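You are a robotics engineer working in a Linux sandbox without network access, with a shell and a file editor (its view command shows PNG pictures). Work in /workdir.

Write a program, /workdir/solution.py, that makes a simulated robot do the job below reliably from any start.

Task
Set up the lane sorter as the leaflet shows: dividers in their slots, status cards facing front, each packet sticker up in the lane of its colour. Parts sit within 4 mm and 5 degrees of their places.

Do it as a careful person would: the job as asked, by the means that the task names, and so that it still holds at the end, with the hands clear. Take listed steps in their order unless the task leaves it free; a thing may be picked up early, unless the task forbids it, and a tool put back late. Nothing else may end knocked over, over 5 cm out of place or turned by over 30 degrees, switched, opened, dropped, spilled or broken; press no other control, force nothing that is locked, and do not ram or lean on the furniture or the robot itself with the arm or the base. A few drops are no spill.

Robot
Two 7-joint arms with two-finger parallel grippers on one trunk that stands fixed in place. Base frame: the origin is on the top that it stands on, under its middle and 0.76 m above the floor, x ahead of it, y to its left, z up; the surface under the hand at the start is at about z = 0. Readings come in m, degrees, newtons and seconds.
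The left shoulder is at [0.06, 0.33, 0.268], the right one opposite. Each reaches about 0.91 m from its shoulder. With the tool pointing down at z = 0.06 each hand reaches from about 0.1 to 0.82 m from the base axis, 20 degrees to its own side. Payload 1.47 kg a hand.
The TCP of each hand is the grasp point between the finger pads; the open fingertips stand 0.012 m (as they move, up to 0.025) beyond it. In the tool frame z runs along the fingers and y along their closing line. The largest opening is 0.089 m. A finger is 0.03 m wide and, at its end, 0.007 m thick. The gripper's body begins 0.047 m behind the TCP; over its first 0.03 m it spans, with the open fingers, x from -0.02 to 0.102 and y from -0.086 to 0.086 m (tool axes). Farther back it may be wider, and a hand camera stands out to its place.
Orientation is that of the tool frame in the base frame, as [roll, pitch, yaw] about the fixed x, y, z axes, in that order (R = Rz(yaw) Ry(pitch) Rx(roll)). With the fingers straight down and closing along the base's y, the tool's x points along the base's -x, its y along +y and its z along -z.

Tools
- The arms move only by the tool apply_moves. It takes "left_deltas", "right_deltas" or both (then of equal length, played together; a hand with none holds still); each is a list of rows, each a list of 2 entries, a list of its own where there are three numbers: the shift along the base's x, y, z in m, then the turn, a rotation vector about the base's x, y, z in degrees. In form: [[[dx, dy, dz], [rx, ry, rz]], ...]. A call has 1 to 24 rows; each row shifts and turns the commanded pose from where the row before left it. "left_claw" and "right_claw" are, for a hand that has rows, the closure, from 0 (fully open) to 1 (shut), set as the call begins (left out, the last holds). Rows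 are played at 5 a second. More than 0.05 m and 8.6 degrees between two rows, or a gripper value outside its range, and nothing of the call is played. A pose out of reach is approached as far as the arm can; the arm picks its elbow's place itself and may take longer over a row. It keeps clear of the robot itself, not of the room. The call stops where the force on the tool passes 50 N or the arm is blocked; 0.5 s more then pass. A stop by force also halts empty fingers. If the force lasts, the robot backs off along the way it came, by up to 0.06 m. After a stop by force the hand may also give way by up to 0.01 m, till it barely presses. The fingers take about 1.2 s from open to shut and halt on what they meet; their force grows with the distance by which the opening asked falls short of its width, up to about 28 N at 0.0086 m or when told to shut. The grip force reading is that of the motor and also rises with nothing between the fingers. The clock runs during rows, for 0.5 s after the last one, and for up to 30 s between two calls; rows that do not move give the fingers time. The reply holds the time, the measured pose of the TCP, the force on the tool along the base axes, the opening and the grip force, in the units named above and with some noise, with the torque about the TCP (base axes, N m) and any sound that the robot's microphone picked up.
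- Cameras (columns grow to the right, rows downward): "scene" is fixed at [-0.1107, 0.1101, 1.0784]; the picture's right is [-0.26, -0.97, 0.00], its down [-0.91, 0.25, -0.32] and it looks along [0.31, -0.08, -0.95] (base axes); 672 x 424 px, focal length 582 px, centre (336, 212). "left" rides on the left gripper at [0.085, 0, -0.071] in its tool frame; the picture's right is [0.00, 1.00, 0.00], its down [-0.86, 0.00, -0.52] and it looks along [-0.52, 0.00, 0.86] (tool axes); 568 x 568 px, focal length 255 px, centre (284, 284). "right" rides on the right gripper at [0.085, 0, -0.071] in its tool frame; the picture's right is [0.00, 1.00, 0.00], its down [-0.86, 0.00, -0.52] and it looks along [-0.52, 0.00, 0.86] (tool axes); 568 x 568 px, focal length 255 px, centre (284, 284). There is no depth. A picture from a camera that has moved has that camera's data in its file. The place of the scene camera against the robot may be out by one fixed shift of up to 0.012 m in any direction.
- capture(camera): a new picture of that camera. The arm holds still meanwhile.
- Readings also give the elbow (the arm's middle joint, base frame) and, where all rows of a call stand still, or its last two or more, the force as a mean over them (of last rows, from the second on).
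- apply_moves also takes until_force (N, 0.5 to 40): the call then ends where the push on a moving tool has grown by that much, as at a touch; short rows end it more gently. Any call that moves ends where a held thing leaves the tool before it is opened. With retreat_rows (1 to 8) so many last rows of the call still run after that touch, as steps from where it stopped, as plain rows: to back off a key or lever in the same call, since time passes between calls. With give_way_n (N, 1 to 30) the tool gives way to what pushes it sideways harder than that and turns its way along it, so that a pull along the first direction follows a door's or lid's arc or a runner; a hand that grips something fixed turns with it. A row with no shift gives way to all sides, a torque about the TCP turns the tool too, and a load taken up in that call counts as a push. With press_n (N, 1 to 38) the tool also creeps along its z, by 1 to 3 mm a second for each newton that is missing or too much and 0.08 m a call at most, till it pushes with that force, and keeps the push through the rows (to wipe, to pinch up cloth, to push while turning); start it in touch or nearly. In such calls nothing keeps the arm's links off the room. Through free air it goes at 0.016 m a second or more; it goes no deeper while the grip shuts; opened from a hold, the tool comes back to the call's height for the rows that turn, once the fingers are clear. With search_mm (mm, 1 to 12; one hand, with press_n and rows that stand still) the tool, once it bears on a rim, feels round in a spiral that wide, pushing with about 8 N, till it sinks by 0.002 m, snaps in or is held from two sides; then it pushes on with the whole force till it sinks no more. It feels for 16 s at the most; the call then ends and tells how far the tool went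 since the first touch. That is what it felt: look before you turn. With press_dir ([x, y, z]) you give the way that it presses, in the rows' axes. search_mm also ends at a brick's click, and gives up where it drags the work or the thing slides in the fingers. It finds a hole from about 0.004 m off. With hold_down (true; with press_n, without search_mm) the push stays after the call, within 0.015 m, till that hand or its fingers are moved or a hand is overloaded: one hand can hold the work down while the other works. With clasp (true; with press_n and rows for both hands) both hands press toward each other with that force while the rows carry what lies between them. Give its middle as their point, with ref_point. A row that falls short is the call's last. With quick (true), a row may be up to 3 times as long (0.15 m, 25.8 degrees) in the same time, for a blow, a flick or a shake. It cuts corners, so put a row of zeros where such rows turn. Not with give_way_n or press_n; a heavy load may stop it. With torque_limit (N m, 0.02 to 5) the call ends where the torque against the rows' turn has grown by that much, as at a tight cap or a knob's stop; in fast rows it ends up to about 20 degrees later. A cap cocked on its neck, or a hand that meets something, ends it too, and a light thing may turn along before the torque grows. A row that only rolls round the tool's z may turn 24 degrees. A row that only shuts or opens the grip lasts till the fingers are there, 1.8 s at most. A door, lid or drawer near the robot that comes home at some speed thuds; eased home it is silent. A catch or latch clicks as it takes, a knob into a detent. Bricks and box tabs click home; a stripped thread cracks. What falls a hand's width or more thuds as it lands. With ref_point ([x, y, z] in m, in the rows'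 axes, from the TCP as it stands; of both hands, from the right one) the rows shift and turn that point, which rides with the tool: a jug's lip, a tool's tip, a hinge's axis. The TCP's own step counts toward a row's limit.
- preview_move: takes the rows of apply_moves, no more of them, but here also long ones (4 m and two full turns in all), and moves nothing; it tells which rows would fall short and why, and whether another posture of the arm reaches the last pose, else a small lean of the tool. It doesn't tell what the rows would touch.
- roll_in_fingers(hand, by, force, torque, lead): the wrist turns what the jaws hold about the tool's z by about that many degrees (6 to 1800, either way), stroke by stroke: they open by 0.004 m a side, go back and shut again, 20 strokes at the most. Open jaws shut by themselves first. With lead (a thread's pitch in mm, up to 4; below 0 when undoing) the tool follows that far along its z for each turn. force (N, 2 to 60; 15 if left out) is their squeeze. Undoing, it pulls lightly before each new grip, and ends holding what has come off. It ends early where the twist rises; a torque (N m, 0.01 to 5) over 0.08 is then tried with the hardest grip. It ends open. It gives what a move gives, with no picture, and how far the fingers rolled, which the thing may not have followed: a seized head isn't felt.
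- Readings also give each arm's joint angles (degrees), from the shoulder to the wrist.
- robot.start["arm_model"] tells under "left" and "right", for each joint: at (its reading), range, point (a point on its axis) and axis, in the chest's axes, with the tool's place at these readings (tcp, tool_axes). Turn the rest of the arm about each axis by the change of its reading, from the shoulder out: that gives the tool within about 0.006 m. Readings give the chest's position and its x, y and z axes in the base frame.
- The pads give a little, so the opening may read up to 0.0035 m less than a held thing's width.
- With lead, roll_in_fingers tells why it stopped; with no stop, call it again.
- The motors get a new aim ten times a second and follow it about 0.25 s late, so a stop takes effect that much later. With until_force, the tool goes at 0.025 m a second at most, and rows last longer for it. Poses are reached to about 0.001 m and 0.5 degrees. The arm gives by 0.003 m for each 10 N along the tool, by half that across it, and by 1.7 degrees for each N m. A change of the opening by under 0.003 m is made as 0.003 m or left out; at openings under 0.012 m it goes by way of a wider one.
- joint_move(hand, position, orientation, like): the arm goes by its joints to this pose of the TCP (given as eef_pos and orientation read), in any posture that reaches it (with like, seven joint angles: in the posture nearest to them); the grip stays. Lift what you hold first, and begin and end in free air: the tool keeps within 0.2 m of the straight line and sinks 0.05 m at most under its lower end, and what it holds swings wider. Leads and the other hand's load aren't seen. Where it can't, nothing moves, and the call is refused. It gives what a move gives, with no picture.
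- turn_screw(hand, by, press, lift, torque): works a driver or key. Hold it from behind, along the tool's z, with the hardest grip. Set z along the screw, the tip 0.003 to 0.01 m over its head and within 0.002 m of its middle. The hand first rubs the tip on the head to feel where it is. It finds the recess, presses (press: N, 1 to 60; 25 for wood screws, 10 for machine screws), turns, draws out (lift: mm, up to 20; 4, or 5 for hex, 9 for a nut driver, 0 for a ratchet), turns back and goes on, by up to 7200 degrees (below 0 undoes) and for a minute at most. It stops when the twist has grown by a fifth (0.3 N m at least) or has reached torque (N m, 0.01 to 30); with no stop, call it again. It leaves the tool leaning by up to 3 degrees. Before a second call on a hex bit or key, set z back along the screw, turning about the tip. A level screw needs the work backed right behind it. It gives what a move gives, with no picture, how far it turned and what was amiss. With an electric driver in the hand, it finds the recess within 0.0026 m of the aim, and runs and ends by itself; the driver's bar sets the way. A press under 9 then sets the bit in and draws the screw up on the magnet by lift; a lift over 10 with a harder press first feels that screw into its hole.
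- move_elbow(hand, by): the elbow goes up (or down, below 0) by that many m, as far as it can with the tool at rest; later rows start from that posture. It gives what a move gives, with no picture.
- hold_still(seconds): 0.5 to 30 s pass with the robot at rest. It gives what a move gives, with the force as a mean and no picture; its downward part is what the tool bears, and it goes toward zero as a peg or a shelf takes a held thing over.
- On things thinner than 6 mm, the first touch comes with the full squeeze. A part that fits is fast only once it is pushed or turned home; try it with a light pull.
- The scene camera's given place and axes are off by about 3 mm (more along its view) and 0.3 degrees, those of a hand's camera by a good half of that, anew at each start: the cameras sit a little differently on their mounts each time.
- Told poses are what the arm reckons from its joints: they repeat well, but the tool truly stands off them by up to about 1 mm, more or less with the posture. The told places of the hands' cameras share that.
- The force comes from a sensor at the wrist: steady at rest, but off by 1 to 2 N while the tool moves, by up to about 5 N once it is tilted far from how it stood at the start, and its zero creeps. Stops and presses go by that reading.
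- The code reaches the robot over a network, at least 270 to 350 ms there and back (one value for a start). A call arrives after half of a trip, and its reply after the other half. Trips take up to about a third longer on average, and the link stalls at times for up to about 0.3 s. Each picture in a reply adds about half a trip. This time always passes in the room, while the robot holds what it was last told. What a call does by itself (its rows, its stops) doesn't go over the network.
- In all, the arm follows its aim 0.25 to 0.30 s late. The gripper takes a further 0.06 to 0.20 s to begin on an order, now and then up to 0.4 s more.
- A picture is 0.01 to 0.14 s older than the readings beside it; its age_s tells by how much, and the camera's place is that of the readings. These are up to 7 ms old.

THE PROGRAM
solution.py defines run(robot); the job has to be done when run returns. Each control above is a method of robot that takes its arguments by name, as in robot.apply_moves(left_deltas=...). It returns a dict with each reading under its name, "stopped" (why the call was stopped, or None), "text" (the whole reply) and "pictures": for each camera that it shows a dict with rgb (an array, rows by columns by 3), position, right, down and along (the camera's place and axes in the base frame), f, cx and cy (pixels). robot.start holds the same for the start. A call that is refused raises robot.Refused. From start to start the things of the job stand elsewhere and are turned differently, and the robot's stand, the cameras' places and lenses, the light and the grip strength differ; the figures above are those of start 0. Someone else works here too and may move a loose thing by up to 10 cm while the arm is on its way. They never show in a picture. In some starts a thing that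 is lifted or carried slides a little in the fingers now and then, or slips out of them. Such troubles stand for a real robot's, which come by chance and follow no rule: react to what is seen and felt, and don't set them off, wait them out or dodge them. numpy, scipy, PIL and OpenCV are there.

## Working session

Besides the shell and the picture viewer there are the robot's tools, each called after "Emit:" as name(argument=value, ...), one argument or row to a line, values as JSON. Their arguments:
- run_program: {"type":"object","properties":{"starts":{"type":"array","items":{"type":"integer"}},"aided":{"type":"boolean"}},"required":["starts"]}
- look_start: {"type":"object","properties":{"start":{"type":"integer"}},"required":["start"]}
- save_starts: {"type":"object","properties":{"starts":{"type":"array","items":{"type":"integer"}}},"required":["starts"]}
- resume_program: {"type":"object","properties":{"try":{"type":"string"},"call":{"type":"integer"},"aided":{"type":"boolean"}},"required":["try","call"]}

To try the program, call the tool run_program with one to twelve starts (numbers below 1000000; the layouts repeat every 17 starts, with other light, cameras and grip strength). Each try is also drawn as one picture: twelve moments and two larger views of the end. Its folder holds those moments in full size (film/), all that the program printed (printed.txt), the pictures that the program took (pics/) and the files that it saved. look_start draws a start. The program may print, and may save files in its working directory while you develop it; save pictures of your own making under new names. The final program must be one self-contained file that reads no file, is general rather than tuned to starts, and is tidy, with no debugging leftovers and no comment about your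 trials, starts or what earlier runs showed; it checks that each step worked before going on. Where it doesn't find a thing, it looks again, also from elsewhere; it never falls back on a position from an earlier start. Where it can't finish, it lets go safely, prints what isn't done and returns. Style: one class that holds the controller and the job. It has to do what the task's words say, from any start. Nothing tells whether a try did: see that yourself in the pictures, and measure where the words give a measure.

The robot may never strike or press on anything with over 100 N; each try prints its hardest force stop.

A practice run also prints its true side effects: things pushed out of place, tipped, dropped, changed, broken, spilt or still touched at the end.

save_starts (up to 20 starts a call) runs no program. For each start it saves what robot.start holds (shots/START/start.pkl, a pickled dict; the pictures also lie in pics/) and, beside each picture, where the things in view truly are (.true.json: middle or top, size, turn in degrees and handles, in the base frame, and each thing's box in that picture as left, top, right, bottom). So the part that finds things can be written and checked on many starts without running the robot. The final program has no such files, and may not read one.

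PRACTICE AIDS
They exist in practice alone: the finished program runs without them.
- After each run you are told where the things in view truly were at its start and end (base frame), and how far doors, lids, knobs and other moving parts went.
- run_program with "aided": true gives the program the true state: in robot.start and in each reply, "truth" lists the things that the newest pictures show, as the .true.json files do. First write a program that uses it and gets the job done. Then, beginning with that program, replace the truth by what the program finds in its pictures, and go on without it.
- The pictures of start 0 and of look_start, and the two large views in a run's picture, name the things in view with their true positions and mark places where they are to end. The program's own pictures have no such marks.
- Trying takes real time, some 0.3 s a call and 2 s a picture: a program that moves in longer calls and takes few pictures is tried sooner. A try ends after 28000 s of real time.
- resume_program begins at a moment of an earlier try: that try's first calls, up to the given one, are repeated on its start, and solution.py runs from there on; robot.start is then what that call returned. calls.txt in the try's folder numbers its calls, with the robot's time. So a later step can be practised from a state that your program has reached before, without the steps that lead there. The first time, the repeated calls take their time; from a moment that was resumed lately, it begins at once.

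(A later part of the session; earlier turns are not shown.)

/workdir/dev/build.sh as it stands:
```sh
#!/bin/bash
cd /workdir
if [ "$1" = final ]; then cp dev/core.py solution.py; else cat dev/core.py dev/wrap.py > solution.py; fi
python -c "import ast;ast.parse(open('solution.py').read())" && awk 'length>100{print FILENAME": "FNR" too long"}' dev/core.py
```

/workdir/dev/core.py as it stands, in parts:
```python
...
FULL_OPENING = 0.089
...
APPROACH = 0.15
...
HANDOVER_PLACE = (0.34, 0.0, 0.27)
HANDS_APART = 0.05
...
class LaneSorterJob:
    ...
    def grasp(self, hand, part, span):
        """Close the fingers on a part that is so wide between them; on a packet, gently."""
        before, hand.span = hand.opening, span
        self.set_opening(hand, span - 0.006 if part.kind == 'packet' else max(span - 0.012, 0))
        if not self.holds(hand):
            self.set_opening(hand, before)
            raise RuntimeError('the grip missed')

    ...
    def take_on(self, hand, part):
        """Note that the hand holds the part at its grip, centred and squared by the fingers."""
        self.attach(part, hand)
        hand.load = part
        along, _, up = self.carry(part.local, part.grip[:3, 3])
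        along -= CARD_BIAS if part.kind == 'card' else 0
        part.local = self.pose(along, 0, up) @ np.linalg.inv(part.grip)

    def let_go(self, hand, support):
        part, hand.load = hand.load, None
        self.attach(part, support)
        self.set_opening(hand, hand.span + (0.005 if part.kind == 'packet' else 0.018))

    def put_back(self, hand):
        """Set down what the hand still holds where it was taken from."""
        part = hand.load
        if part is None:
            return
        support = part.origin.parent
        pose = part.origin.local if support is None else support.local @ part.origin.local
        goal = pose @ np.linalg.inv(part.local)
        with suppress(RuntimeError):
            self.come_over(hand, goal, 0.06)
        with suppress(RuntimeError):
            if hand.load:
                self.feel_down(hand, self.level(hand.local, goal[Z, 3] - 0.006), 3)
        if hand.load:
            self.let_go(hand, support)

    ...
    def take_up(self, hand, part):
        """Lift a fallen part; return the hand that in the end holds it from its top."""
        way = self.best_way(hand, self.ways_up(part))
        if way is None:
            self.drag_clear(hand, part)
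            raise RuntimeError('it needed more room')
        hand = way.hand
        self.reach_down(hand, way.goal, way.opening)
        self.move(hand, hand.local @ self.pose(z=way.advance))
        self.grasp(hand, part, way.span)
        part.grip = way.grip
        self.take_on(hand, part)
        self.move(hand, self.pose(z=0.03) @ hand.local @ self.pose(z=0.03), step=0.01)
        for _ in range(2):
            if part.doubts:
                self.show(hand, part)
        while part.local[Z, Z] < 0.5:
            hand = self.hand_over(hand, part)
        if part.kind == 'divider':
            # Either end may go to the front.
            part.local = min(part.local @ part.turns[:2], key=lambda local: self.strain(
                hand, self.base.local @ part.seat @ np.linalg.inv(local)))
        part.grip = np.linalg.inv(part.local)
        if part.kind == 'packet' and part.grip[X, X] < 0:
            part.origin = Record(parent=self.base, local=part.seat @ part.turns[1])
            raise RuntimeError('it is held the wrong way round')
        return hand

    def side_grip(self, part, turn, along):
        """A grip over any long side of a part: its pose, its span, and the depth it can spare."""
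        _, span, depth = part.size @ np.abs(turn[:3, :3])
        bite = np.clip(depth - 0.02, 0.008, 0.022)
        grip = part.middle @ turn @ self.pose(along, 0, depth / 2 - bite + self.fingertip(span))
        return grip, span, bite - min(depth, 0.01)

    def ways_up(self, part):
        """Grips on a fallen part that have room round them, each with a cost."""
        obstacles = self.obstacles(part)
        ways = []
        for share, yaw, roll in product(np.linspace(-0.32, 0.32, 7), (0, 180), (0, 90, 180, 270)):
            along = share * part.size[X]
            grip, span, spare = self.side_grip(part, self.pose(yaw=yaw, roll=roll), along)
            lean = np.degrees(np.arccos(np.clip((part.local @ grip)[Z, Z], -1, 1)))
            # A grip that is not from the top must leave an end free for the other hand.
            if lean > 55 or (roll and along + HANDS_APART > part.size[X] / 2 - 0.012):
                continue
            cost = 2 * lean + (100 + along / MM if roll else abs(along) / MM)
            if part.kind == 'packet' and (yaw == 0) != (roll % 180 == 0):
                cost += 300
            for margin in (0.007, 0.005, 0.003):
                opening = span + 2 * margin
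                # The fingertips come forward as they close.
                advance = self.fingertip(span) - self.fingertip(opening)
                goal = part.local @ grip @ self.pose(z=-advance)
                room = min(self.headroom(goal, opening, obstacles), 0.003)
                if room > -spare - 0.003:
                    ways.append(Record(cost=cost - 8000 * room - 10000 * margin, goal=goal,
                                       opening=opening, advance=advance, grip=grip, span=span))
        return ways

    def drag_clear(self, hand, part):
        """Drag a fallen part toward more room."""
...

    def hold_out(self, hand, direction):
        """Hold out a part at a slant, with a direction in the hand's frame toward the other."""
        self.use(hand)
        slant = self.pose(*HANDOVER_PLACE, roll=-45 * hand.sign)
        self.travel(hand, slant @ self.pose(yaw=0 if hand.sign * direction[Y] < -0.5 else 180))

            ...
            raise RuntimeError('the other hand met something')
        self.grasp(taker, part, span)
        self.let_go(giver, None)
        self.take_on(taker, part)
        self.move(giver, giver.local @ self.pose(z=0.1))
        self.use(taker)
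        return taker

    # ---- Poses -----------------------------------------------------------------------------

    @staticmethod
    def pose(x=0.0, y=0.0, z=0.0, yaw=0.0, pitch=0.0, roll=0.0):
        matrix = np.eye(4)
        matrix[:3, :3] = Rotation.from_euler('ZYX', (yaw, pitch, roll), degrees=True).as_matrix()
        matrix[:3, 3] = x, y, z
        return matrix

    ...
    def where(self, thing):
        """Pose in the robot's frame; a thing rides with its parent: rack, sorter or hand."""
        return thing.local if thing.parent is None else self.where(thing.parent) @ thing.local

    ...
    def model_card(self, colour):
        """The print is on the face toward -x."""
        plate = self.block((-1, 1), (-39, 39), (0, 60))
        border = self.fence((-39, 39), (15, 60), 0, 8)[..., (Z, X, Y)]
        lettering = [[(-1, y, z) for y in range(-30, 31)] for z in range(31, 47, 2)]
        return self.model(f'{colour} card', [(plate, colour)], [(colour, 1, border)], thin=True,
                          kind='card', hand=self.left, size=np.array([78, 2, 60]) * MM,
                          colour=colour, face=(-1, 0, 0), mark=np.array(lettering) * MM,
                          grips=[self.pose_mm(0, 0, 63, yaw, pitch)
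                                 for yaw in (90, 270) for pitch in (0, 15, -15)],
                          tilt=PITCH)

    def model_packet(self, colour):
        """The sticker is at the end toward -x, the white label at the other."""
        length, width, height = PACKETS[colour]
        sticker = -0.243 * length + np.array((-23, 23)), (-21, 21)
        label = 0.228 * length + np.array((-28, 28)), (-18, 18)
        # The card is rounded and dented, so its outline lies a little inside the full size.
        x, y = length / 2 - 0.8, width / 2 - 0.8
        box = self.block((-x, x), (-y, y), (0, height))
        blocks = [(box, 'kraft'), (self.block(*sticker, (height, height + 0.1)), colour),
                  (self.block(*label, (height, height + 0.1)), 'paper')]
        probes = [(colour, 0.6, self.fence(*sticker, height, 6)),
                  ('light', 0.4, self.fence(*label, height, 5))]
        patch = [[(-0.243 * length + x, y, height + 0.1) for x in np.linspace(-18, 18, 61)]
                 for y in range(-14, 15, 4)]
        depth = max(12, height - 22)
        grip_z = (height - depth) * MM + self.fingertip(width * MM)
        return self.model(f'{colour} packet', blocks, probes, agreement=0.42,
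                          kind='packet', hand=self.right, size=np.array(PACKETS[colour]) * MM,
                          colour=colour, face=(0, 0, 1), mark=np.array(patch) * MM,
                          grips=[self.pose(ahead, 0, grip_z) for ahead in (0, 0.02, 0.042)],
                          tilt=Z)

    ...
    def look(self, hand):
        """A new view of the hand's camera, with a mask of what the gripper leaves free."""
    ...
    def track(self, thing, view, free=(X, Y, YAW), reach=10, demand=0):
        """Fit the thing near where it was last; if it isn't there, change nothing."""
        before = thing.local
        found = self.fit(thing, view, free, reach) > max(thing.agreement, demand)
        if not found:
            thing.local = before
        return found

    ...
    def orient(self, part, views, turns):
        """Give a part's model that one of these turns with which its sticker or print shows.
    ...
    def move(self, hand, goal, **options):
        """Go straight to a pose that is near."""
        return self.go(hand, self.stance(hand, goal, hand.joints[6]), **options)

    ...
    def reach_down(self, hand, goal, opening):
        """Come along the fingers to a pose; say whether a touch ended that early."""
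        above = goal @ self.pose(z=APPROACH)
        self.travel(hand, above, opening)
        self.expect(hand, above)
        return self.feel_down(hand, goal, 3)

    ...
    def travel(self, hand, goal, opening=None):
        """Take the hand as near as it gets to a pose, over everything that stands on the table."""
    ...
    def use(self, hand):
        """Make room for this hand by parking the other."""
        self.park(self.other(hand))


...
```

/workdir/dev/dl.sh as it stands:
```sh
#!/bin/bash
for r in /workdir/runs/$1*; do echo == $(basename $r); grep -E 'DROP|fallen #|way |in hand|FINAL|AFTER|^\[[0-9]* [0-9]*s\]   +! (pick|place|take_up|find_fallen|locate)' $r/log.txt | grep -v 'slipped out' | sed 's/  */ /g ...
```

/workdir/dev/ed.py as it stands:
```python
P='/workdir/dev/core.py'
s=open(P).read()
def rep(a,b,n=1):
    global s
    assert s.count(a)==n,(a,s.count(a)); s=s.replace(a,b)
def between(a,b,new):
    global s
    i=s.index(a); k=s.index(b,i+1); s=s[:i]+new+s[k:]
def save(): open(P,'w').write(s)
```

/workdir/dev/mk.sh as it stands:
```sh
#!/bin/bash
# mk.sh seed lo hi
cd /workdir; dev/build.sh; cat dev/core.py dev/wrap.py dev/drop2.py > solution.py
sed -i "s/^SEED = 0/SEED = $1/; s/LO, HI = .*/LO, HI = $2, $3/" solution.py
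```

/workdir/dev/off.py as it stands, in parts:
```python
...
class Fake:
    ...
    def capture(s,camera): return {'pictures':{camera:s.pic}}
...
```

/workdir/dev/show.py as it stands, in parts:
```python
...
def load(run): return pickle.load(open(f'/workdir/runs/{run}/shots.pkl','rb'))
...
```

Emit:
resume_program(
  try="027_start62",
  call=149,
  aided=true,
)

```text
start 62: the program ran to its end; ended at 706 s after 295 calls; force stops 0; side effects: none; picture: runs/040_start62/film.png
truly, at the start (base frame, m): lane sorter base middle [0.232, -0.04, 0.053], turned -63.0 degrees; short lane divider middle [0.29, 0.405, 0.042], turned -90.0 degrees; short lane divider middle [0.29, 0.36, 0.042], turned -90.0 degrees; short lane divider middle [0.29, 0.315, 0.042], turned -90.0 degrees; yellow status card middle [0.265, 0.242, 0.039], turned -90.0 degrees; blue status card middle [0.365, 0.242, 0.039], turned -90.0 degrees; green status card middle [0.215, 0.242, 0.039], turned -90.0 degrees; red status card middle [0.315, 0.242, 0.039], turned -90.0 degrees; yellow-stickered packet middle [0.39, -0.432, 0.024], turned -94.0 degrees; blue-stickered packet middle [0.241, -0.335, 0.02], turned -94.0 degrees; green-stickered packet middle [0.235, -0.42, 0.022], turned -94.0 degrees; red-stickered packet middle [0.397, -0.346, 0.027], turned -94.0 degrees; lane sorter leaflet middle [0.531, -0.023, 0.133], turned -88.0 degrees; divider rack middle [0.29, 0.31, 0.014], turned -90.0 degrees; status card middle [0.602, 0.378, 0.033], turned -91.0 degrees; left end divider middle [0.445, 0.494, 0.045], turned -91.0 degrees
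truly, at the end (base frame, m): lane sorter base middle [0.232, -0.04, 0.053], turned -63.0 degrees; short lane divider middle [0.188, 0.045, 0.047], turned -63.0 degrees; short lane divider middle [0.231, -0.04, 0.047], turned -63.0 degrees; short lane divider middle [0.275, -0.124, 0.047], turned -63.0 degrees; yellow status card middle [0.482, 0.271, 0.001], turned 12.0 degrees; blue status card middle [0.474, 0.269, 0.003], turned -9.0 degrees; green status card middle [0.214, 0.242, 0.039], turned -90.0 degrees; red status card middle [0.314, 0.242, 0.039], turned -90.0 degrees; yellow-stickered packet middle [0.39, -0.432, 0.024], turned -94.0 degrees; blue-stickered packet middle [0.241, -0.335, 0.02], turned -94.0 degrees; green-stickered packet middle [0.235, -0.42, 0.022], turned -94.0 degrees; red-stickered packet middle [0.397, -0.346, 0.027], turned -94.0 degrees; tall carton middle [0.317, 0.745, 0.143], turned -97.0 degrees; status card middle [0.388, -0.585, 0.033], turned -90.0 degrees; status card middle [0.188, -0.585, 0.033], turned -90.0 degrees; left end divider middle [0.445, 0.494, 0.045], turned -91.0 degrees
Lanes from left to right: yellow, blue, green, red
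The yellow card: it slipped out of the fingers.
solution.py:1534: UserWarning: Gimbal lock detected. Setting third angle to zero since it is not possible to uniquely determine all angles.
  s.log('  ' * s.depth, f'fallen #{views[0].index} {sc:.2f}', s.carry(np.linalg.inv(s.base.local) @ P, np.zeros(3)) * 1000, s.angles(np.linalg.inv(s.base.local) @ P), s.terr(part, T).rsplit(' ', 1)[0]); part.parent, part.local = k
The yellow card: the grip missed.
The yellow card: the grip missed.
Stopped the yellow card will not go to its seat
The blue card: it slipped out of the fingers.
The blue card: the grip missed.
The blue card: the grip missed.
Stopped the blue card will not go to its seat
```

```bash
cd /workdir/dev; grep -B4 'take_up the grip missed' ../runs/040_start62/log.txt | grep -v '^--' | cut -c1-118; ./dl.sh 040 | grep -E 'way|lies'
```

```text
[117 410s]      go l [505. 301.  12. 192.   0.   0.] off [0.3 0.8 6.5] gap 73.5 F [-0.4 -0.2  2.1] q [ 39  22 -34 133 
[118 411s]      go l [506. 301.  22. 192.   0.   0.] off [-0.4 -1.  -0.5] gap 73.5 F [0.5 0.  0. ] q [ 39  21 -34 133 
[119 413s]      go l [505. 300.  21. 192.   0.   0.] off [2.1 0.9 4. ] gap 48.5 F [0.6 0.1 7. ] q [ 39  21 -34 133  23
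[120 415s]      go l [507. 301.  25. 192.   0.   0.] off [ 0.  -0.3  0.4] gap 73.5 F [ 0.6 -0.2  0.4] q [ 39  21 -34 1
[120 415s]     ! take_up the grip missed
[167 495s]      go l [506. 299.  12. 192.   0.  -0.] off [-0.7 -0.3  6.3] gap 73.5 F [0.1 0.3 1.7] q [-24  20  27 133 
[168 496s]      go l [505. 299.  21. 192.   0.   0.] off [-0.2  0.  -0.6] gap 73.5 F [ 0.2 -0.1  0.4] q [-24  20  27 1
[169 499s]      go l [505. 299.  21. 192.   0.   0.] off [ 2.4 -0.2  4.3] gap 48.5 F [-0.1  0.   2.3] q [-24  19  27 1
[170 500s]      go l [508. 299.  25. 192.   0.  -0.] off [-0.3  0.2 -1.1] gap 73.2 F [0.4 0.  0.6] q [-24  20  27 133 
[170 500s]     ! take_up the grip missed
[241 612s]      go l [498. 296.  14. 176.  -1.  -0.] off [-0.8 -0.2  6.4] gap 73.9 F [ 0.3 -0.1  1.2] q [-10  18  14 1
[242 613s]      go l [497. 296.  23. 177.  -1.  -0.] off [-0.2 -1.  -0.7] gap 73.9 F [-0.1  0.   0.6] q [-10  17  14 1
[243 616s]      go l [496. 295.  23. 177.  -1.  -0.] off [ 2.4 -0.6  4.2] gap 48.1 F [0.  0.9 2. ] q [-10  16  14 135 
[244 617s]      go l [499. 294.  27. 177.  -0.   0.] off [ 0.  0. -1.] gap 73.9 F [ 0.1 -0.2  0.5] q [-10  17  14 135 
[244 617s]     ! take_up the grip missed
[288 694s]      go l [499. 280.  14. 174.  -1.   0.] off [1.6 0.3 5.7] gap 73.9 F [ 0.  -0.6  1.5] q [-23  20  28 134 
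[289 695s]      go l [501. 281.  23. 174.  -0.  -0.] off [-0.4  0.2 -0.3] gap 73.9 F [0.  0.1 0.5] q [-23  20  28 134 
[290 698s]      go l [500. 281.  23. 174.  -0.  -0.] off [2.3 0.  4. ] gap 48.1 F [-0.1  0.6  2.6] q [-24  19  29 133 
[291 699s]      go l [502. 281.  27. 174.  -0.   0.] off [ 0.2 -0.4 -1. ] gap 73.9 F [-0.3  0.1  0.1] q [-24  19  29 1
[291 699s]     ! take_up the grip missed
[75] DROP lies [374. 183. 1.] 75 tilt 90
[112] way 6 ('left', 'open', 74, array([505., 301., 12.]), array([-168., 0., 0.]))
[122] DROP lies [375. 182. 1.] 75 tilt 90
[162] way 4 ('left', 'open', 74, array([506., 299., 12.]), array([-168., 0., -0.]))
[196] DROP lies [369. 190. 3.] 59 tilt 90
[233] way 6 ('left', 'open', 74, array([498., 296., 14.]), array([176., -1., -0.]))
[246] DROP lies [364. 176. 3.] 57 tilt 90
[283] way 6 ('left', 'open', 74, array([499., 280., 14.]), array([174., -1., 0.]))
```

```bash
cd /workdir; sed -n '262,270p' runs/040_start62/calls.txt; cat > solution.py <<'EOF'
import numpy as np
def run(robot):
    Z=[[0,0,0],[0,0,0]]
    def m(tag,rows,**k):
        r=robot.apply_moves(left_deltas=rows,**k); print(tag,np.round(np.array(r['left_eef_pos'])*1000,1),round(r['left_finger_gap']*1000,1),np.round(r['left_force'],1),r['left_grasp_force']); return r
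    print(robot.start['left_eef_pos'],robot.start['left_finger_gap'])
    for press in (3,7,12):
        m('up',[[[0,0,0.008],[0,0,0]]])
        m('open',[Z],left_claw=1-66/89)
        m('press',[Z]*12,press_n=press)
        r=m('close',[Z],left_claw=1-56/89)
        r=m('lift',[[[0,0,0.003],[0,0,0]]]*2)
        print([(t['centre'],t['tilt']) for t in robot.capture(camera='left')['truth'] if t['name'].startswith('yellow st')])
        if r['left_finger_gap']>0.0575: break
    m('hold',[Z]*5,left_claw=1-48/89)
    m('lift',[[[0,0,0.01],[0,0,0]]]*2)
    m('down',[[[0,0,-0.01],[0,0,0]]]*2)
    m('open',[Z],left_claw=1-66/89);m('up',[[[0,0,0.04],[0,0,0]]])
EOF
```

```text
262 395.6 s preview_move
263 400.6 s apply_moves
264 401.9 s apply_moves
265 407.8 s apply_moves
266 409.9 s apply_moves
267 411.1 s apply_moves
268 412.8 s apply_moves
269 414.9 s apply_moves
270 416.2 s hold_still
```

Emit:
resume_program(
  try="040_start62",
  call=267,
  aided=true,
)

```text
start 62: the program ran to its end; ended at 450 s after 23 calls; force stops 0; side effects: none; picture: runs/041_start62/film.png
truly, at the start (base frame, m): lane sorter base middle [0.232, -0.04, 0.053], turned -63.0 degrees; short lane divider middle [0.29, 0.405, 0.042], turned -90.0 degrees; short lane divider middle [0.29, 0.36, 0.042], turned -90.0 degrees; short lane divider middle [0.29, 0.315, 0.042], turned -90.0 degrees; yellow status card middle [0.265, 0.242, 0.039], turned -90.0 degrees; blue status card middle [0.365, 0.242, 0.039], turned -90.0 degrees; green status card middle [0.215, 0.242, 0.039], turned -90.0 degrees; red status card middle [0.315, 0.242, 0.039], turned -90.0 degrees; yellow-stickered packet middle [0.39, -0.432, 0.024], turned -94.0 degrees; blue-stickered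 packet middle [0.241, -0.335, 0.02], turned -94.0 degrees; green-stickered packet middle [0.235, -0.42, 0.022], turned -94.0 degrees; red-stickered packet middle [0.397, -0.346, 0.027], turned -94.0 degrees; lane sorter leaflet middle [0.531, -0.023, 0.133], turned -88.0 degrees; divider rack middle [0.29, 0.31, 0.014], turned -90.0 degrees; status card middle [0.602, 0.378, 0.033], turned -91.0 degrees; left end divider middle [0.445, 0.494, 0.045], turned -91.0 degrees
truly, at the end (base frame, m): lane sorter base middle [0.232, -0.04, 0.053], turned -63.0 degrees; short lane divider middle [0.188, 0.045, 0.047], turned -63.0 degrees; short lane divider middle [0.231, -0.04, 0.047], turned -63.0 degrees; short lane divider middle [0.275, -0.124, 0.047], turned -63.0 degrees; yellow status card middle [0.486, 0.298, 0.001], turned 13.0 degrees; blue status card middle [0.365, 0.242, 0.039], turned -90.0 degrees; green status card middle [0.215, 0.242, 0.039], turned -90.0 degrees; red status card middle [0.315, 0.242, 0.039], turned -90.0 degrees; yellow-stickered packet middle [0.39, -0.432, 0.024], turned -94.0 degrees; blue-stickered packet middle [0.241, -0.335, 0.02], turned -94.0 degrees; green-stickered packet middle [0.235, -0.42, 0.022], turned -94.0 degrees; red-stickered packet middle [0.397, -0.346, 0.027], turned -94.0 degrees; status card middle [0.602, 0.378, 0.033], turned -91.0 degrees; pending sign stand middle [0.663, 0.377, 0.026], turned -91.0 degrees; left end divider middle [0.445, 0.494, 0.045], turned -91.0 degrees; divider rack middle [0.29, 0.31, 0.014], turned -90.0 degrees
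[0.5052, 0.3002, 0.0211] 0.0735
up [505.2 301.1  29.9] 73.5 [0.4 0.  0.3] 0.0
open [505.2 301.   29.8] 65.5 [ 0.6 -0.2  0.2] 0.2
press [505.3 301.   20.4] 65.5 [-0.2 -0.2  1.6] 0.6
close [507.5 300.3  23.2] 56.0 [ 0.  -0.7  2.7] 0.4
lift [507.2 300.6  28. ] 55.7 [0.2 0.2 0.4] 0.1
[([0.48, 0.302, 0.001], 90)]
up [507.1 300.8  36.4] 55.7 [ 0.3 -0.1  0.5] 0.0
open [507.  300.8  36. ] 65.5 [-0.1  0.2  0.1] 0.0
press [508.9 302.3  20.5] 66.3 [-0.6  1.1  6.9] 2.6
close [509.8 300.4  23.7] 55.7 [-0.1 -0.3  3.7] 0.5
lift [509.3 300.4  28.4] 55.7 [0.5 0.1 0.6] 0.1
[([0.483, 0.297, 0.001], 90)]
up [509.5 300.6  36. ] 55.7 [-0.1  0.1  0.5] 0.0
open [509.6 300.8  36. ] 65.5 [0.  0.1 0.5] 0.1
press [510.7 300.8  20.8] 63.3 [-4.  -1.1 13. ] 3.7
close [514.4 300.8  24.1] 52.8 [-0.4 -0.3  5.5] 0.9
lift [513.8 301.   28.1] 56.0 [ 0.2 -0.1  0.1] 0.2
[([0.486, 0.298, 0.001], 90)]
hold [513.7 301.1  28. ] 48.1 [0.4 0.  0.4] 0.0
lift [513.3 300.8  47.4] 48.1 [0.1 0.1 0.1] 0.0
down [513.5 301.1  28.1] 48.1 [ 0.1 -0.2  0.4] 0.0
open [513.4 300.9  28.2] 65.9 [ 0.2 -0.2  0.3] 0.1
up [513.4 300.7  68. ] 65.9 [ 0.1 -0.3  0.5] 0.1
```

```bash
cd /workdir/dev; python - <<'EOF'
import ed; from ed import *
rep("""        if way is None:
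            self.drag_clear(hand, part)
""","""        if way is None and part.kind == 'card':
            raise RuntimeError('it cannot be taken by its faces')
        if way is None:
            self.drag_clear(hand, part)
""")
rep("""            if part.doubts:
""","""            if part.kind == 'packet' and part.doubts:
""")
rep("""        ways = []
        for share, yaw, roll in product(np.linspace(-0.32, 0.32, 7), (0, 180), (0, 90, 180, 270)):
""","""        ways = []
        # A card must not be squeezed edge to edge.
        rolls = [0] if part.kind == 'card' else [0, 90, 180, 270]
        for share, yaw, roll in product(np.linspace(-0.32, 0.32, 7), (0, 180), rolls):
""")
between("    def hold_out(self","    # ---- Poses",'''    def hold_out(self, hand):
        """Hold out a part at a slant, with its top toward the other hand."""
        self.use(hand)
        yaw = 0 if hand.sign * hand.load.local[Y, Z] < -0.5 else 180
        self.travel(hand, self.pose(*HANDOVER_PLACE, roll=-45 * hand.sign) @ self.pose(yaw=yaw))

    def show(self, hand, packet):
        """Let the other hand's camera see whether the sticker is where it is thought to be."""
        self.hold_out(hand)
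        other = self.other(hand)
        slant = self.pose(*HANDOVER_PLACE, roll=45 * hand.sign)
        self.travel(other, slant @ self.pose(0, 0.11 * other.sign, 0.11), FULL_OPENING)
        view = self.look(other)
        held = packet.local
        self.track(packet, view, (X, Y, Z), reach=5)
        seen = packet.local
        packet.doubts = self.orient(packet, [view], packet.doubts)
        packet.local = held @ np.linalg.inv(seen) @ packet.local

    def hand_over(self, giver, part):
        """Pass a part to the other hand, which takes it a quarter turn nearer to its top."""
        taker = self.other(giver)
        self.hold_out(giver)
        # The hands meet back to back and at a right angle.
        middle = part.local @ part.middle
        turn = self.pose(yaw=180, roll=90 * np.sign(giver.local[Z, Y]))
        turn[:3, :3] = middle[:3, :3].T @ turn[:3, :3]
        part.grip, span, _ = self.side_grip(part, turn, min(middle[X, 3] - HANDS_APART, 0))
        opening = FULL_OPENING if span > 0.01 else 0.028
        if part.kind == 'packet':
            self.travel(taker, self.where(part) @ part.grip @ self.pose(z=APPROACH), opening)
            self.track(part, self.look(taker), (X, Y, Z), reach=15)
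        if self.reach_down(taker, self.where(part) @ part.grip, opening):
            self.move(taker, taker.local @ self.pose(z=APPROACH))
            raise RuntimeError('the other hand met something')
        self.grasp(taker, part, span)
        self.let_go(giver, None)
        self.take_on(taker, part)
        self.move(giver, giver.local @ self.pose(z=0.1))
        self.use(taker)
        return taker

''')
rep("colour=colour, face=(-1, 0, 0), mark","colour=colour, mark")
rep("colour=colour, face=(0, 0, 1), mark","colour=colour, mark")
rep("""        if part is None:
            return
        support =""","""        if part is None:
            return
        support =""")
save()
EOF
grep -n "def put_back" -A18 core.py; ./mk.sh 5 0.3 1.0
```

```text
479:    def put_back(self, hand):
480-        """Set down what the hand still holds where it was taken from."""
481-        part = hand.load
482-        if part is None:
483-            return
484-        support = part.origin.parent
485-        pose = part.origin.local if support is None else support.local @ part.origin.local
486-        goal = pose @ np.linalg.inv(part.local)
487-        with suppress(RuntimeError):
488-            self.come_over(hand, goal, 0.06)
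489-        with suppress(RuntimeError):
490-            if hand.load:
491-                self.feel_down(hand, self.level(hand.local, goal[Z, 3] - 0.006), 3)
492-        if hand.load:
493-            self.let_go(hand, support)
494-
495-    # ---- A part that has fallen ------------------------------------------------------------
496-
497-    def find_fallen(self, hand, part):
```

Emit:
run_program(
  starts=[11,14],
  aided=true,
)

```text
start 11: the program ran to its end; ended at 1738 s after 989 calls; force stops 0; side effects: none; picture: runs/042_start11/film.png
truly, at the start (base frame, m): lane sorter base middle [0.232, -0.04, 0.053], turned -63.0 degrees; short lane divider middle [0.29, 0.405, 0.042], turned -90.0 degrees; short lane divider middle [0.29, 0.36, 0.042], turned -90.0 degrees; short lane divider middle [0.29, 0.315, 0.042], turned -90.0 degrees; yellow status card middle [0.265, 0.242, 0.039], turned -90.0 degrees; blue status card middle [0.365, 0.242, 0.039], turned -90.0 degrees; green status card middle [0.215, 0.242, 0.039], turned -90.0 degrees; red status card middle [0.315, 0.242, 0.039], turned -90.0 degrees; yellow-stickered packet middle [0.39, -0.432, 0.024], turned -94.0 degrees; blue-stickered packet middle [0.241, -0.335, 0.02], turned -94.0 degrees; green-stickered packet middle [0.235, -0.42, 0.022], turned -94.0 degrees; red-stickered packet middle [0.397, -0.346, 0.027], turned -94.0 degrees; lane sorter leaflet middle [0.531, -0.023, 0.133], turned -88.0 degrees; divider rack middle [0.29, 0.31, 0.014], turned -90.0 degrees; status card middle [0.602, 0.378, 0.033], turned -91.0 degrees; pending sign stand middle [0.663, 0.377, 0.026], turned -91.0 degrees
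truly, at the end (base frame, m): lane sorter base middle [0.232, -0.04, 0.053], turned -63.0 degrees; short lane divider middle [0.291, 0.437, 0.016], turned -90.0 degrees; short lane divider middle [0.232, -0.04, 0.047], turned 117.0 degrees; short lane divider middle [0.275, -0.124, 0.047], turned 117.0 degrees; yellow status card middle [0.265, 0.242, 0.039], turned -90.0 degrees; blue status card middle [0.365, 0.242, 0.039], turned -90.0 degrees; green status card middle [0.215, 0.247, 0.039], turned -90.0 degrees; red status card middle [0.315, 0.242, 0.039], turned -90.0 degrees; yellow-stickered packet middle [0.39, -0.432, 0.024], turned -94.0 degrees; blue-stickered packet middle [0.241, -0.335, 0.02], turned -94.0 degrees; green-stickered packet middle [0.235, -0.42, 0.022], turned -94.0 degrees; red-stickered packet middle [0.397, -0.346, 0.027], turned -94.0 degrees; left end divider middle [0.446, 0.501, 0.045], turned -93.0 degrees; divider rack middle [0.29, 0.31, 0.014], turned -90.0 degrees; tall carton middle [0.315, 0.758, 0.143], turned -100.0 degrees; status card middle [0.602, 0.378, 0.033], turned -91.0 degrees
Lanes from left to right: yellow, blue, green, red
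The divider 1: it slipped out of the fingers.
The divider 1: the grip missed.
The divider 2: it slipped out of the fingers.
The divider 3: it slipped out of the fingers.
The divider 3: it needed more room.
The divider 3: the other hand met something.
The divider 3: it needed more room.
The divider 3: it needed more room.
The divider 3: it needed more room.
The divider 3: it needed more room.
The divider 3: it needed more room.
The divider 3: it needed more room.
The divider 3: it needed more room.
The divider 3: it needed more room.
The divider 3: it needed more room.
Stopped the divider 3 will not go to its seat

start 14: the program ran to its end; ended at 1397 s after 896 calls; force stops 0; side effects: divider tipped; divider was pushed out of place; stand exception was pushed out of place; stand progress was pushed out of place; green bag was pushed out of place; stand pending was pushed out of place; picture: runs/042_start14/film.png
truly, at the start (base frame, m): lane sorter base middle [0.26, -0.043, 0.053], turned 104.0 degrees; short lane divider middle [0.29, 0.405, 0.042], turned -90.0 degrees; short lane divider middle [0.29, 0.36, 0.042], turned -90.0 degrees; short lane divider middle [0.29, 0.315, 0.042], turned -90.0 degrees; yellow status card middle [0.265, 0.242, 0.039], turned -90.0 degrees; blue status card middle [0.365, 0.242, 0.039], turned -90.0 degrees; green status card middle [0.215, 0.242, 0.039], turned -90.0 degrees; red status card middle [0.315, 0.242, 0.039], turned -90.0 degrees; yellow-stickered packet middle [0.458, -0.431, 0.024], turned -89.0 degrees; blue-stickered packet middle [0.301, -0.347, 0.02], turned -89.0 degrees; green-stickered packet middle [0.302, -0.433, 0.022], turned -89.0 degrees; red-stickered packet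 middle [0.457, -0.345, 0.027], turned -89.0 degrees; lane sorter leaflet middle [0.529, -0.006, 0.133], turned -94.0 degrees; divider rack middle [0.29, 0.31, 0.014], turned -90.0 degrees; packet tray middle [0.379, -0.389, 0.007], turned -89.0 degrees
truly, at the end (base frame, m): lane sorter base middle [0.177, -0.071, 0.053], turned 84.0 degrees; short lane divider middle [0.169, -0.165, 0.047], turned -96.0 degrees; short lane divider middle [0.179, -0.071, 0.047], turned 84.0 degrees; short lane divider middle [0.187, 0.024, 0.046], turned 84.0 degrees; yellow status card middle [0.287, 0.227, 0.039], turned -86.0 degrees; blue status card middle [0.387, 0.234, 0.039], turned -86.0 degrees; green status card middle [0.238, 0.224, 0.039], turned -86.0 degrees; red status card middle [0.337, 0.231, 0.039], turned -86.0 degrees; yellow-stickered packet middle [0.245, -0.521, 0.024], turned -137.0 degrees; blue-stickered packet middle [0.218, -0.366, 0.02], turned -135.0 degrees; green-stickered packet middle [0.159, -0.433, 0.022], turned -137.0 degrees; red-stickered packet middle [0.305, -0.46, 0.027], turned -135.0 degrees; left end divider middle [0.402, -0.098, 0.032], turned 74.0 degrees; tall carton middle [0.318, 0.752, 0.143], turned -98.0 degrees; packet tray middle [0.248, -0.459, 0.007], turned -135.0 degrees; divider rack middle [0.308, 0.297, 0.014], turned -86.0 degrees
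Lanes from left to right: yellow, blue, green, red
The divider 1: it slipped out of the fingers.
The divider 1: it needed more room.
The divider 1: it needed more room.
The divider 1: it needed more room.
The divider 2: it slipped out of the fingers.
The divider 2: it needed more room.
The divider 2: it needed more room.
The divider 3: it slipped out of the fingers.
The divider 3: it does not stand ready for the left hand.
The divider 3: it does not stand ready for the left hand.
The divider 3: the grip missed.
The divider 3: it slipped out of the fingers.
```

```bash
cd /workdir; dev/dl.sh 042 2>&1 | head -150; wc -l dev/core.py
```

```text
== 042_start11
[65] DROP divider 1 0.68
[99] fallen #18 0.70 [-34.4 131.4 34.3] [114.9 -8.3 73.4] err [-0.2 -0.7 -0.2]
[111] fallen #21 0.69 [-34.1 130.8 35.3] [114.7 -8.2 73. ] err [-1. 0.4 0. ]
[113] way 6 ('left', 'open', 79, array([180., 26., 37.]), array([142., -8., -17.]))
[124] ! take_up the grip missed
[159] fallen #30 0.66 [-29.7 133.6 34.8] [118.8 -7.9 71.1] err [-0.5 -1.2 0.1]
[161] way 3 ('left', 'open', 75, array([171., 43., 40.]), array([146., -8., -19.]))
[189] in hand err [-0.6 -0.3 1.1] 179.9
[228] DROP divider 2 0.89
[262] fallen #47 0.60 [ 2.6 -24.9 42.2] [ -7. -20. 90.] err [ 0.7 -0.1 0.9]
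[264] way 28 ('left', 'open', 79, array([287., -47., 68.]), array([-160., 20., -0.]))
[291] in hand err [ 1.2 -0.1 -0.2] 0.0
[333] DROP divider 3 0.56
[369] fallen #64 0.76 [-34.9 276.4 1.4] [29.8 0. 90. ] err [-0.3 -0.6 0.5]
[381] fallen #67 0.75 [-34.8 279. 1.2] [29.7 0. 90. ] err [-0.2 -0.8 0.3]
[409] way 24 None
[411] way 60 ('left', 'open', 0, array([ 47., 148., 27.]), array([90., 0., 0.]))
[419] ! take_up it needed more room
[463] fallen #75 0.73 [-51.6 284.8 1.4] [23.6 0. 90. ] err [-0.7 -0.6 0.9]
[465] way 30 ('left', 'open', 79, array([ 24., 151., 11.]), array([51., 0., -0.]))
[485] ! take_up the other hand met something
[533] fallen #84 0.83 [271.3 398.5 16.5] [-26.8 0. 61.9] err [ 0.9 0.6 -0. ]
[533] way 0 None
[535] way 60 ('left', 'open', 0, array([293., 437., 43.]), array([180., 0., 0.]))
[543] ! take_up it needed more room
[577] fallen #92 0.83 [270.7 397.7 16.5] [152.7 0. -61.9] err [-0.7 -0.6 -0. ]
[589] fallen #95 0.83 [272.7 398.2 17.1] [-27.2 0. 61.8] err [0.4 1.1 0.3]
[589] way 0 None
[591] way 60 ('left', 'open', 0, array([292., 437., 43.]), array([-150., 0., 0.]))
[599] ! take_up it needed more room
[633] fallen #103 0.84 [270.9 397.7 15.8] [152.9 0. -61.4] err [-0.9 -0.1 -0.6]
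[645] fallen #106 0.82 [272.5 398.7 16.7] [152.9 0. -61.7] err [-0.3 -0.7 0.1]
[645] way 0 None
[647] way 60 ('left', 'open', 0, array([292., 437., 43.]), array([180., 0., 0.]))
[654] ! take_up it needed more room
[688] fallen #114 0.84 [270.6 398. 16. ] [-26.9 0. 61.8] err [ 0.6 0.2 -0.3]
[700] fallen #117 0.81 [272.5 398.4 17.5] [-27.1 0. 60.9] err [0.4 1.3 0.8]
[700] way 0 None
[702] way 60 ('left', 'open', 0, array([292., 437., 44.]), array([-150., 0., 0.]))
[710] ! take_up it needed more room
[744] fallen #125 0.82 [270. 398. 16.4] [152.7 0. -62.2] err [-0.2 -0.4 0.1]
[756] fallen #128 0.82 [273. 398.2 16.6] [-27.1 0. 62. ] err [1. 0.6 0.2]
[756] way 0 None
[758] way 60 ('left', 'open', 0, array([293., 437., 43.]), array([180., 0., 0.]))
[766] ! take_up it needed more room
[800] fallen #136 0.84 [270.2 398.4 16. ] [152.9 0. -61.7] err [-0.3 -0.1 -0.1]
[812] fallen #139 0.83 [272.9 398.5 16.7] [152.8 0. -61.8] err [-0.7 -0.7 0.2]
[812] way 0 None
[814] way 60 ('left', 'open', 0, array([293., 437., 43.]), array([180., 0., 0.]))
[822] ! take_up it needed more room
[856] fallen #147 0.84 [270. 398.2 16.3] [-26.9 0. 61.4] err [1.3 0.3 0.1]
[868] fallen #150 0.82 [272.4 398.6 16.7] [-27. 0. 61.9] err [1.6 0.5 0.6]
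[868] way 0 None
[870] way 60 ('left', 'open', 0, array([293., 437., 43.]), array([180., 0., 0.]))
[877] ! take_up it needed more room
[911] fallen #158 0.84 [270. 398. 16.3] [153. -0. -61.7] err [-1. -0.1 0.5]
[923] fallen #161 0.82 [272. 398.7 16.2] [153. 0. -62.] err [-0.9 -0. 0.3]
[923] way 0 None
[925] way 60 ('left', 'open', 0, array([292., 437., 42.]), array([180., 0., 0.]))
[932] ! take_up it needed more room
[966] fallen #169 0.84 [269.9 397.9 16.7] [-27.1 0. 61.6] err [1.2 0.5 0.7]
[978] fallen #172 0.82 [272.1 398.4 17.1] [-27.4 0. 61.4] err [1. 0.8 0.8]
[978] way 0 None
[980] way 60 ('left', 'open', 0, array([292., 437., 43.]), array([-150., 0., 0.]))
[989] ! take_up it needed more room
== 042_start14
[66] DROP divider 1 0.44
[102] fallen #18 0.68 [ -84.6 -277.6 76. ] [-49.9 47.3 62.6] err [ 0.6 -0.9 -0.3]
[114] fallen #21 0.65 [ -84.3 -277.3 76. ] [-49.6 47.5 62. ] err [ 0.2 -1.1 -0.4]
[140] way 18 None
[142] way 60 ('left', 'open', 0, array([274., 247., 103.]), array([150., 0., 0.]))
[148] ! take_up it needed more room
[183] fallen #29 0.67 [ -92.2 -270.1 76.1] [-48.6 47.3 60.2] err [ 0.3 -0.6 -0.8]
[210] way 18 None
[212] way 36 ('left', 'open', 0, array([283., 241., 103.]), array([150., 0., 0.]))
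[218] ! take_up it needed more room
[253] fallen #37 0.69 [-102.8 -264.9 76.4] [-46.2 47.3 61.3] err [-0.1 -1.2 0.1]
[285] way 18 None
[287] way 60 ('left', 'open', 0, array([295., 239., 103.]), array([150., 0., 0.]))
[293] ! take_up it needed more room
[328] fallen #45 0.69 [-116.3 -261.2 76.5] [-43.2 47.4 61.2] err [-0.1 -0.4 -0.9]
[344] way 18 ('right', 'open', 79, array([331., 220., 119.]), array([152., 47., -29.]))
[377] in hand err [-0.7 0.3 0.9] -179.9
[424] DROP divider 2 0.73
[460] fallen #64 0.51 [ -3.1 -143.6 23. ] [-169.5 -6. 90. ] err [ 0. -0. 0.6]
[472] fallen #67 0.58 [ -2.9 -143.8 20.6] [-169.4 -6.6 84.7] err [-0.2 -2.4 -0.2]
[472] way 0 None
[474] way 30 ('left', 'open', 0, array([228., 97., 46.]), array([120., 0., 0.]))
[483] ! take_up it needed more room
[518] fallen #75 0.67 [ -43.4 -147.6 23.9] [-169. -6.8 86.2] err [-0. -1.1 0.3]
[518] way 0 None
[520] way 38 ('left', 'open', 0, array([244., 100., 47.]), array([120., 0., 0.]))
[529] ! take_up it needed more room
[564] fallen #83 0.76 [ -83.6 -151.2 27.7] [-168.9 0. 90. ] err [ 0.4 -2.3 -0.1]
[566] way 2 ('left', 'open', 71, array([335., 139., 40.]), array([-154., 0., 0.]))
[592] in hand err [ 1. 0.5 -0.4] -0.1
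[630] DROP divider 3 0.83
[709] fallen #110 0.41 [-124.6 -541.3 57.3] [162.2 -4.5 -12.8] err [-17.9 448.8 114.4]
[721] fallen #113 0.38 [-131.8 -536.7 1.8] [162.6 0. 90. ] err [ -2.5 -45.2 -460.3]
[723] way 30 ('left', 'open', 79, array([295., 508., 11.]), array([179., -0., 0.]))
[733] ! take_up the grip missed
[767] fallen #122 0.42 [-128.1 -543.1 56.3] [-17.4 3.6 8.6] err [ 12.2 -458.7 79.4]
[769] way 42 ('left', 'open', 17, array([246., 520., 91.]), array([177., 4., 9.]))
[836] fallen #133 0.67 [-12. 102.9 16.1] [-57.8 0. 90. ] err [-0.1 0.1 -0.1]
[848] fallen #136 0.69 [-11.6 103.2 15.5] [-57.8 0. 90. ] err [-0. -0.5 -0.7]
[850] way 10 ('left', 'open', 75, array([ 193., -206., 26.]), array([116., 0., -0.]))
[878] in hand err [0.1 0.4 0.2] 0.1
[896] FINAL d1:[-1. 0.5 1. ] 0.0 d2:[ 1. 0.2 -0. ] 0.0 d3:[ 0.9 0.7 -0. ] -180.0
1481 dev/core.py
```

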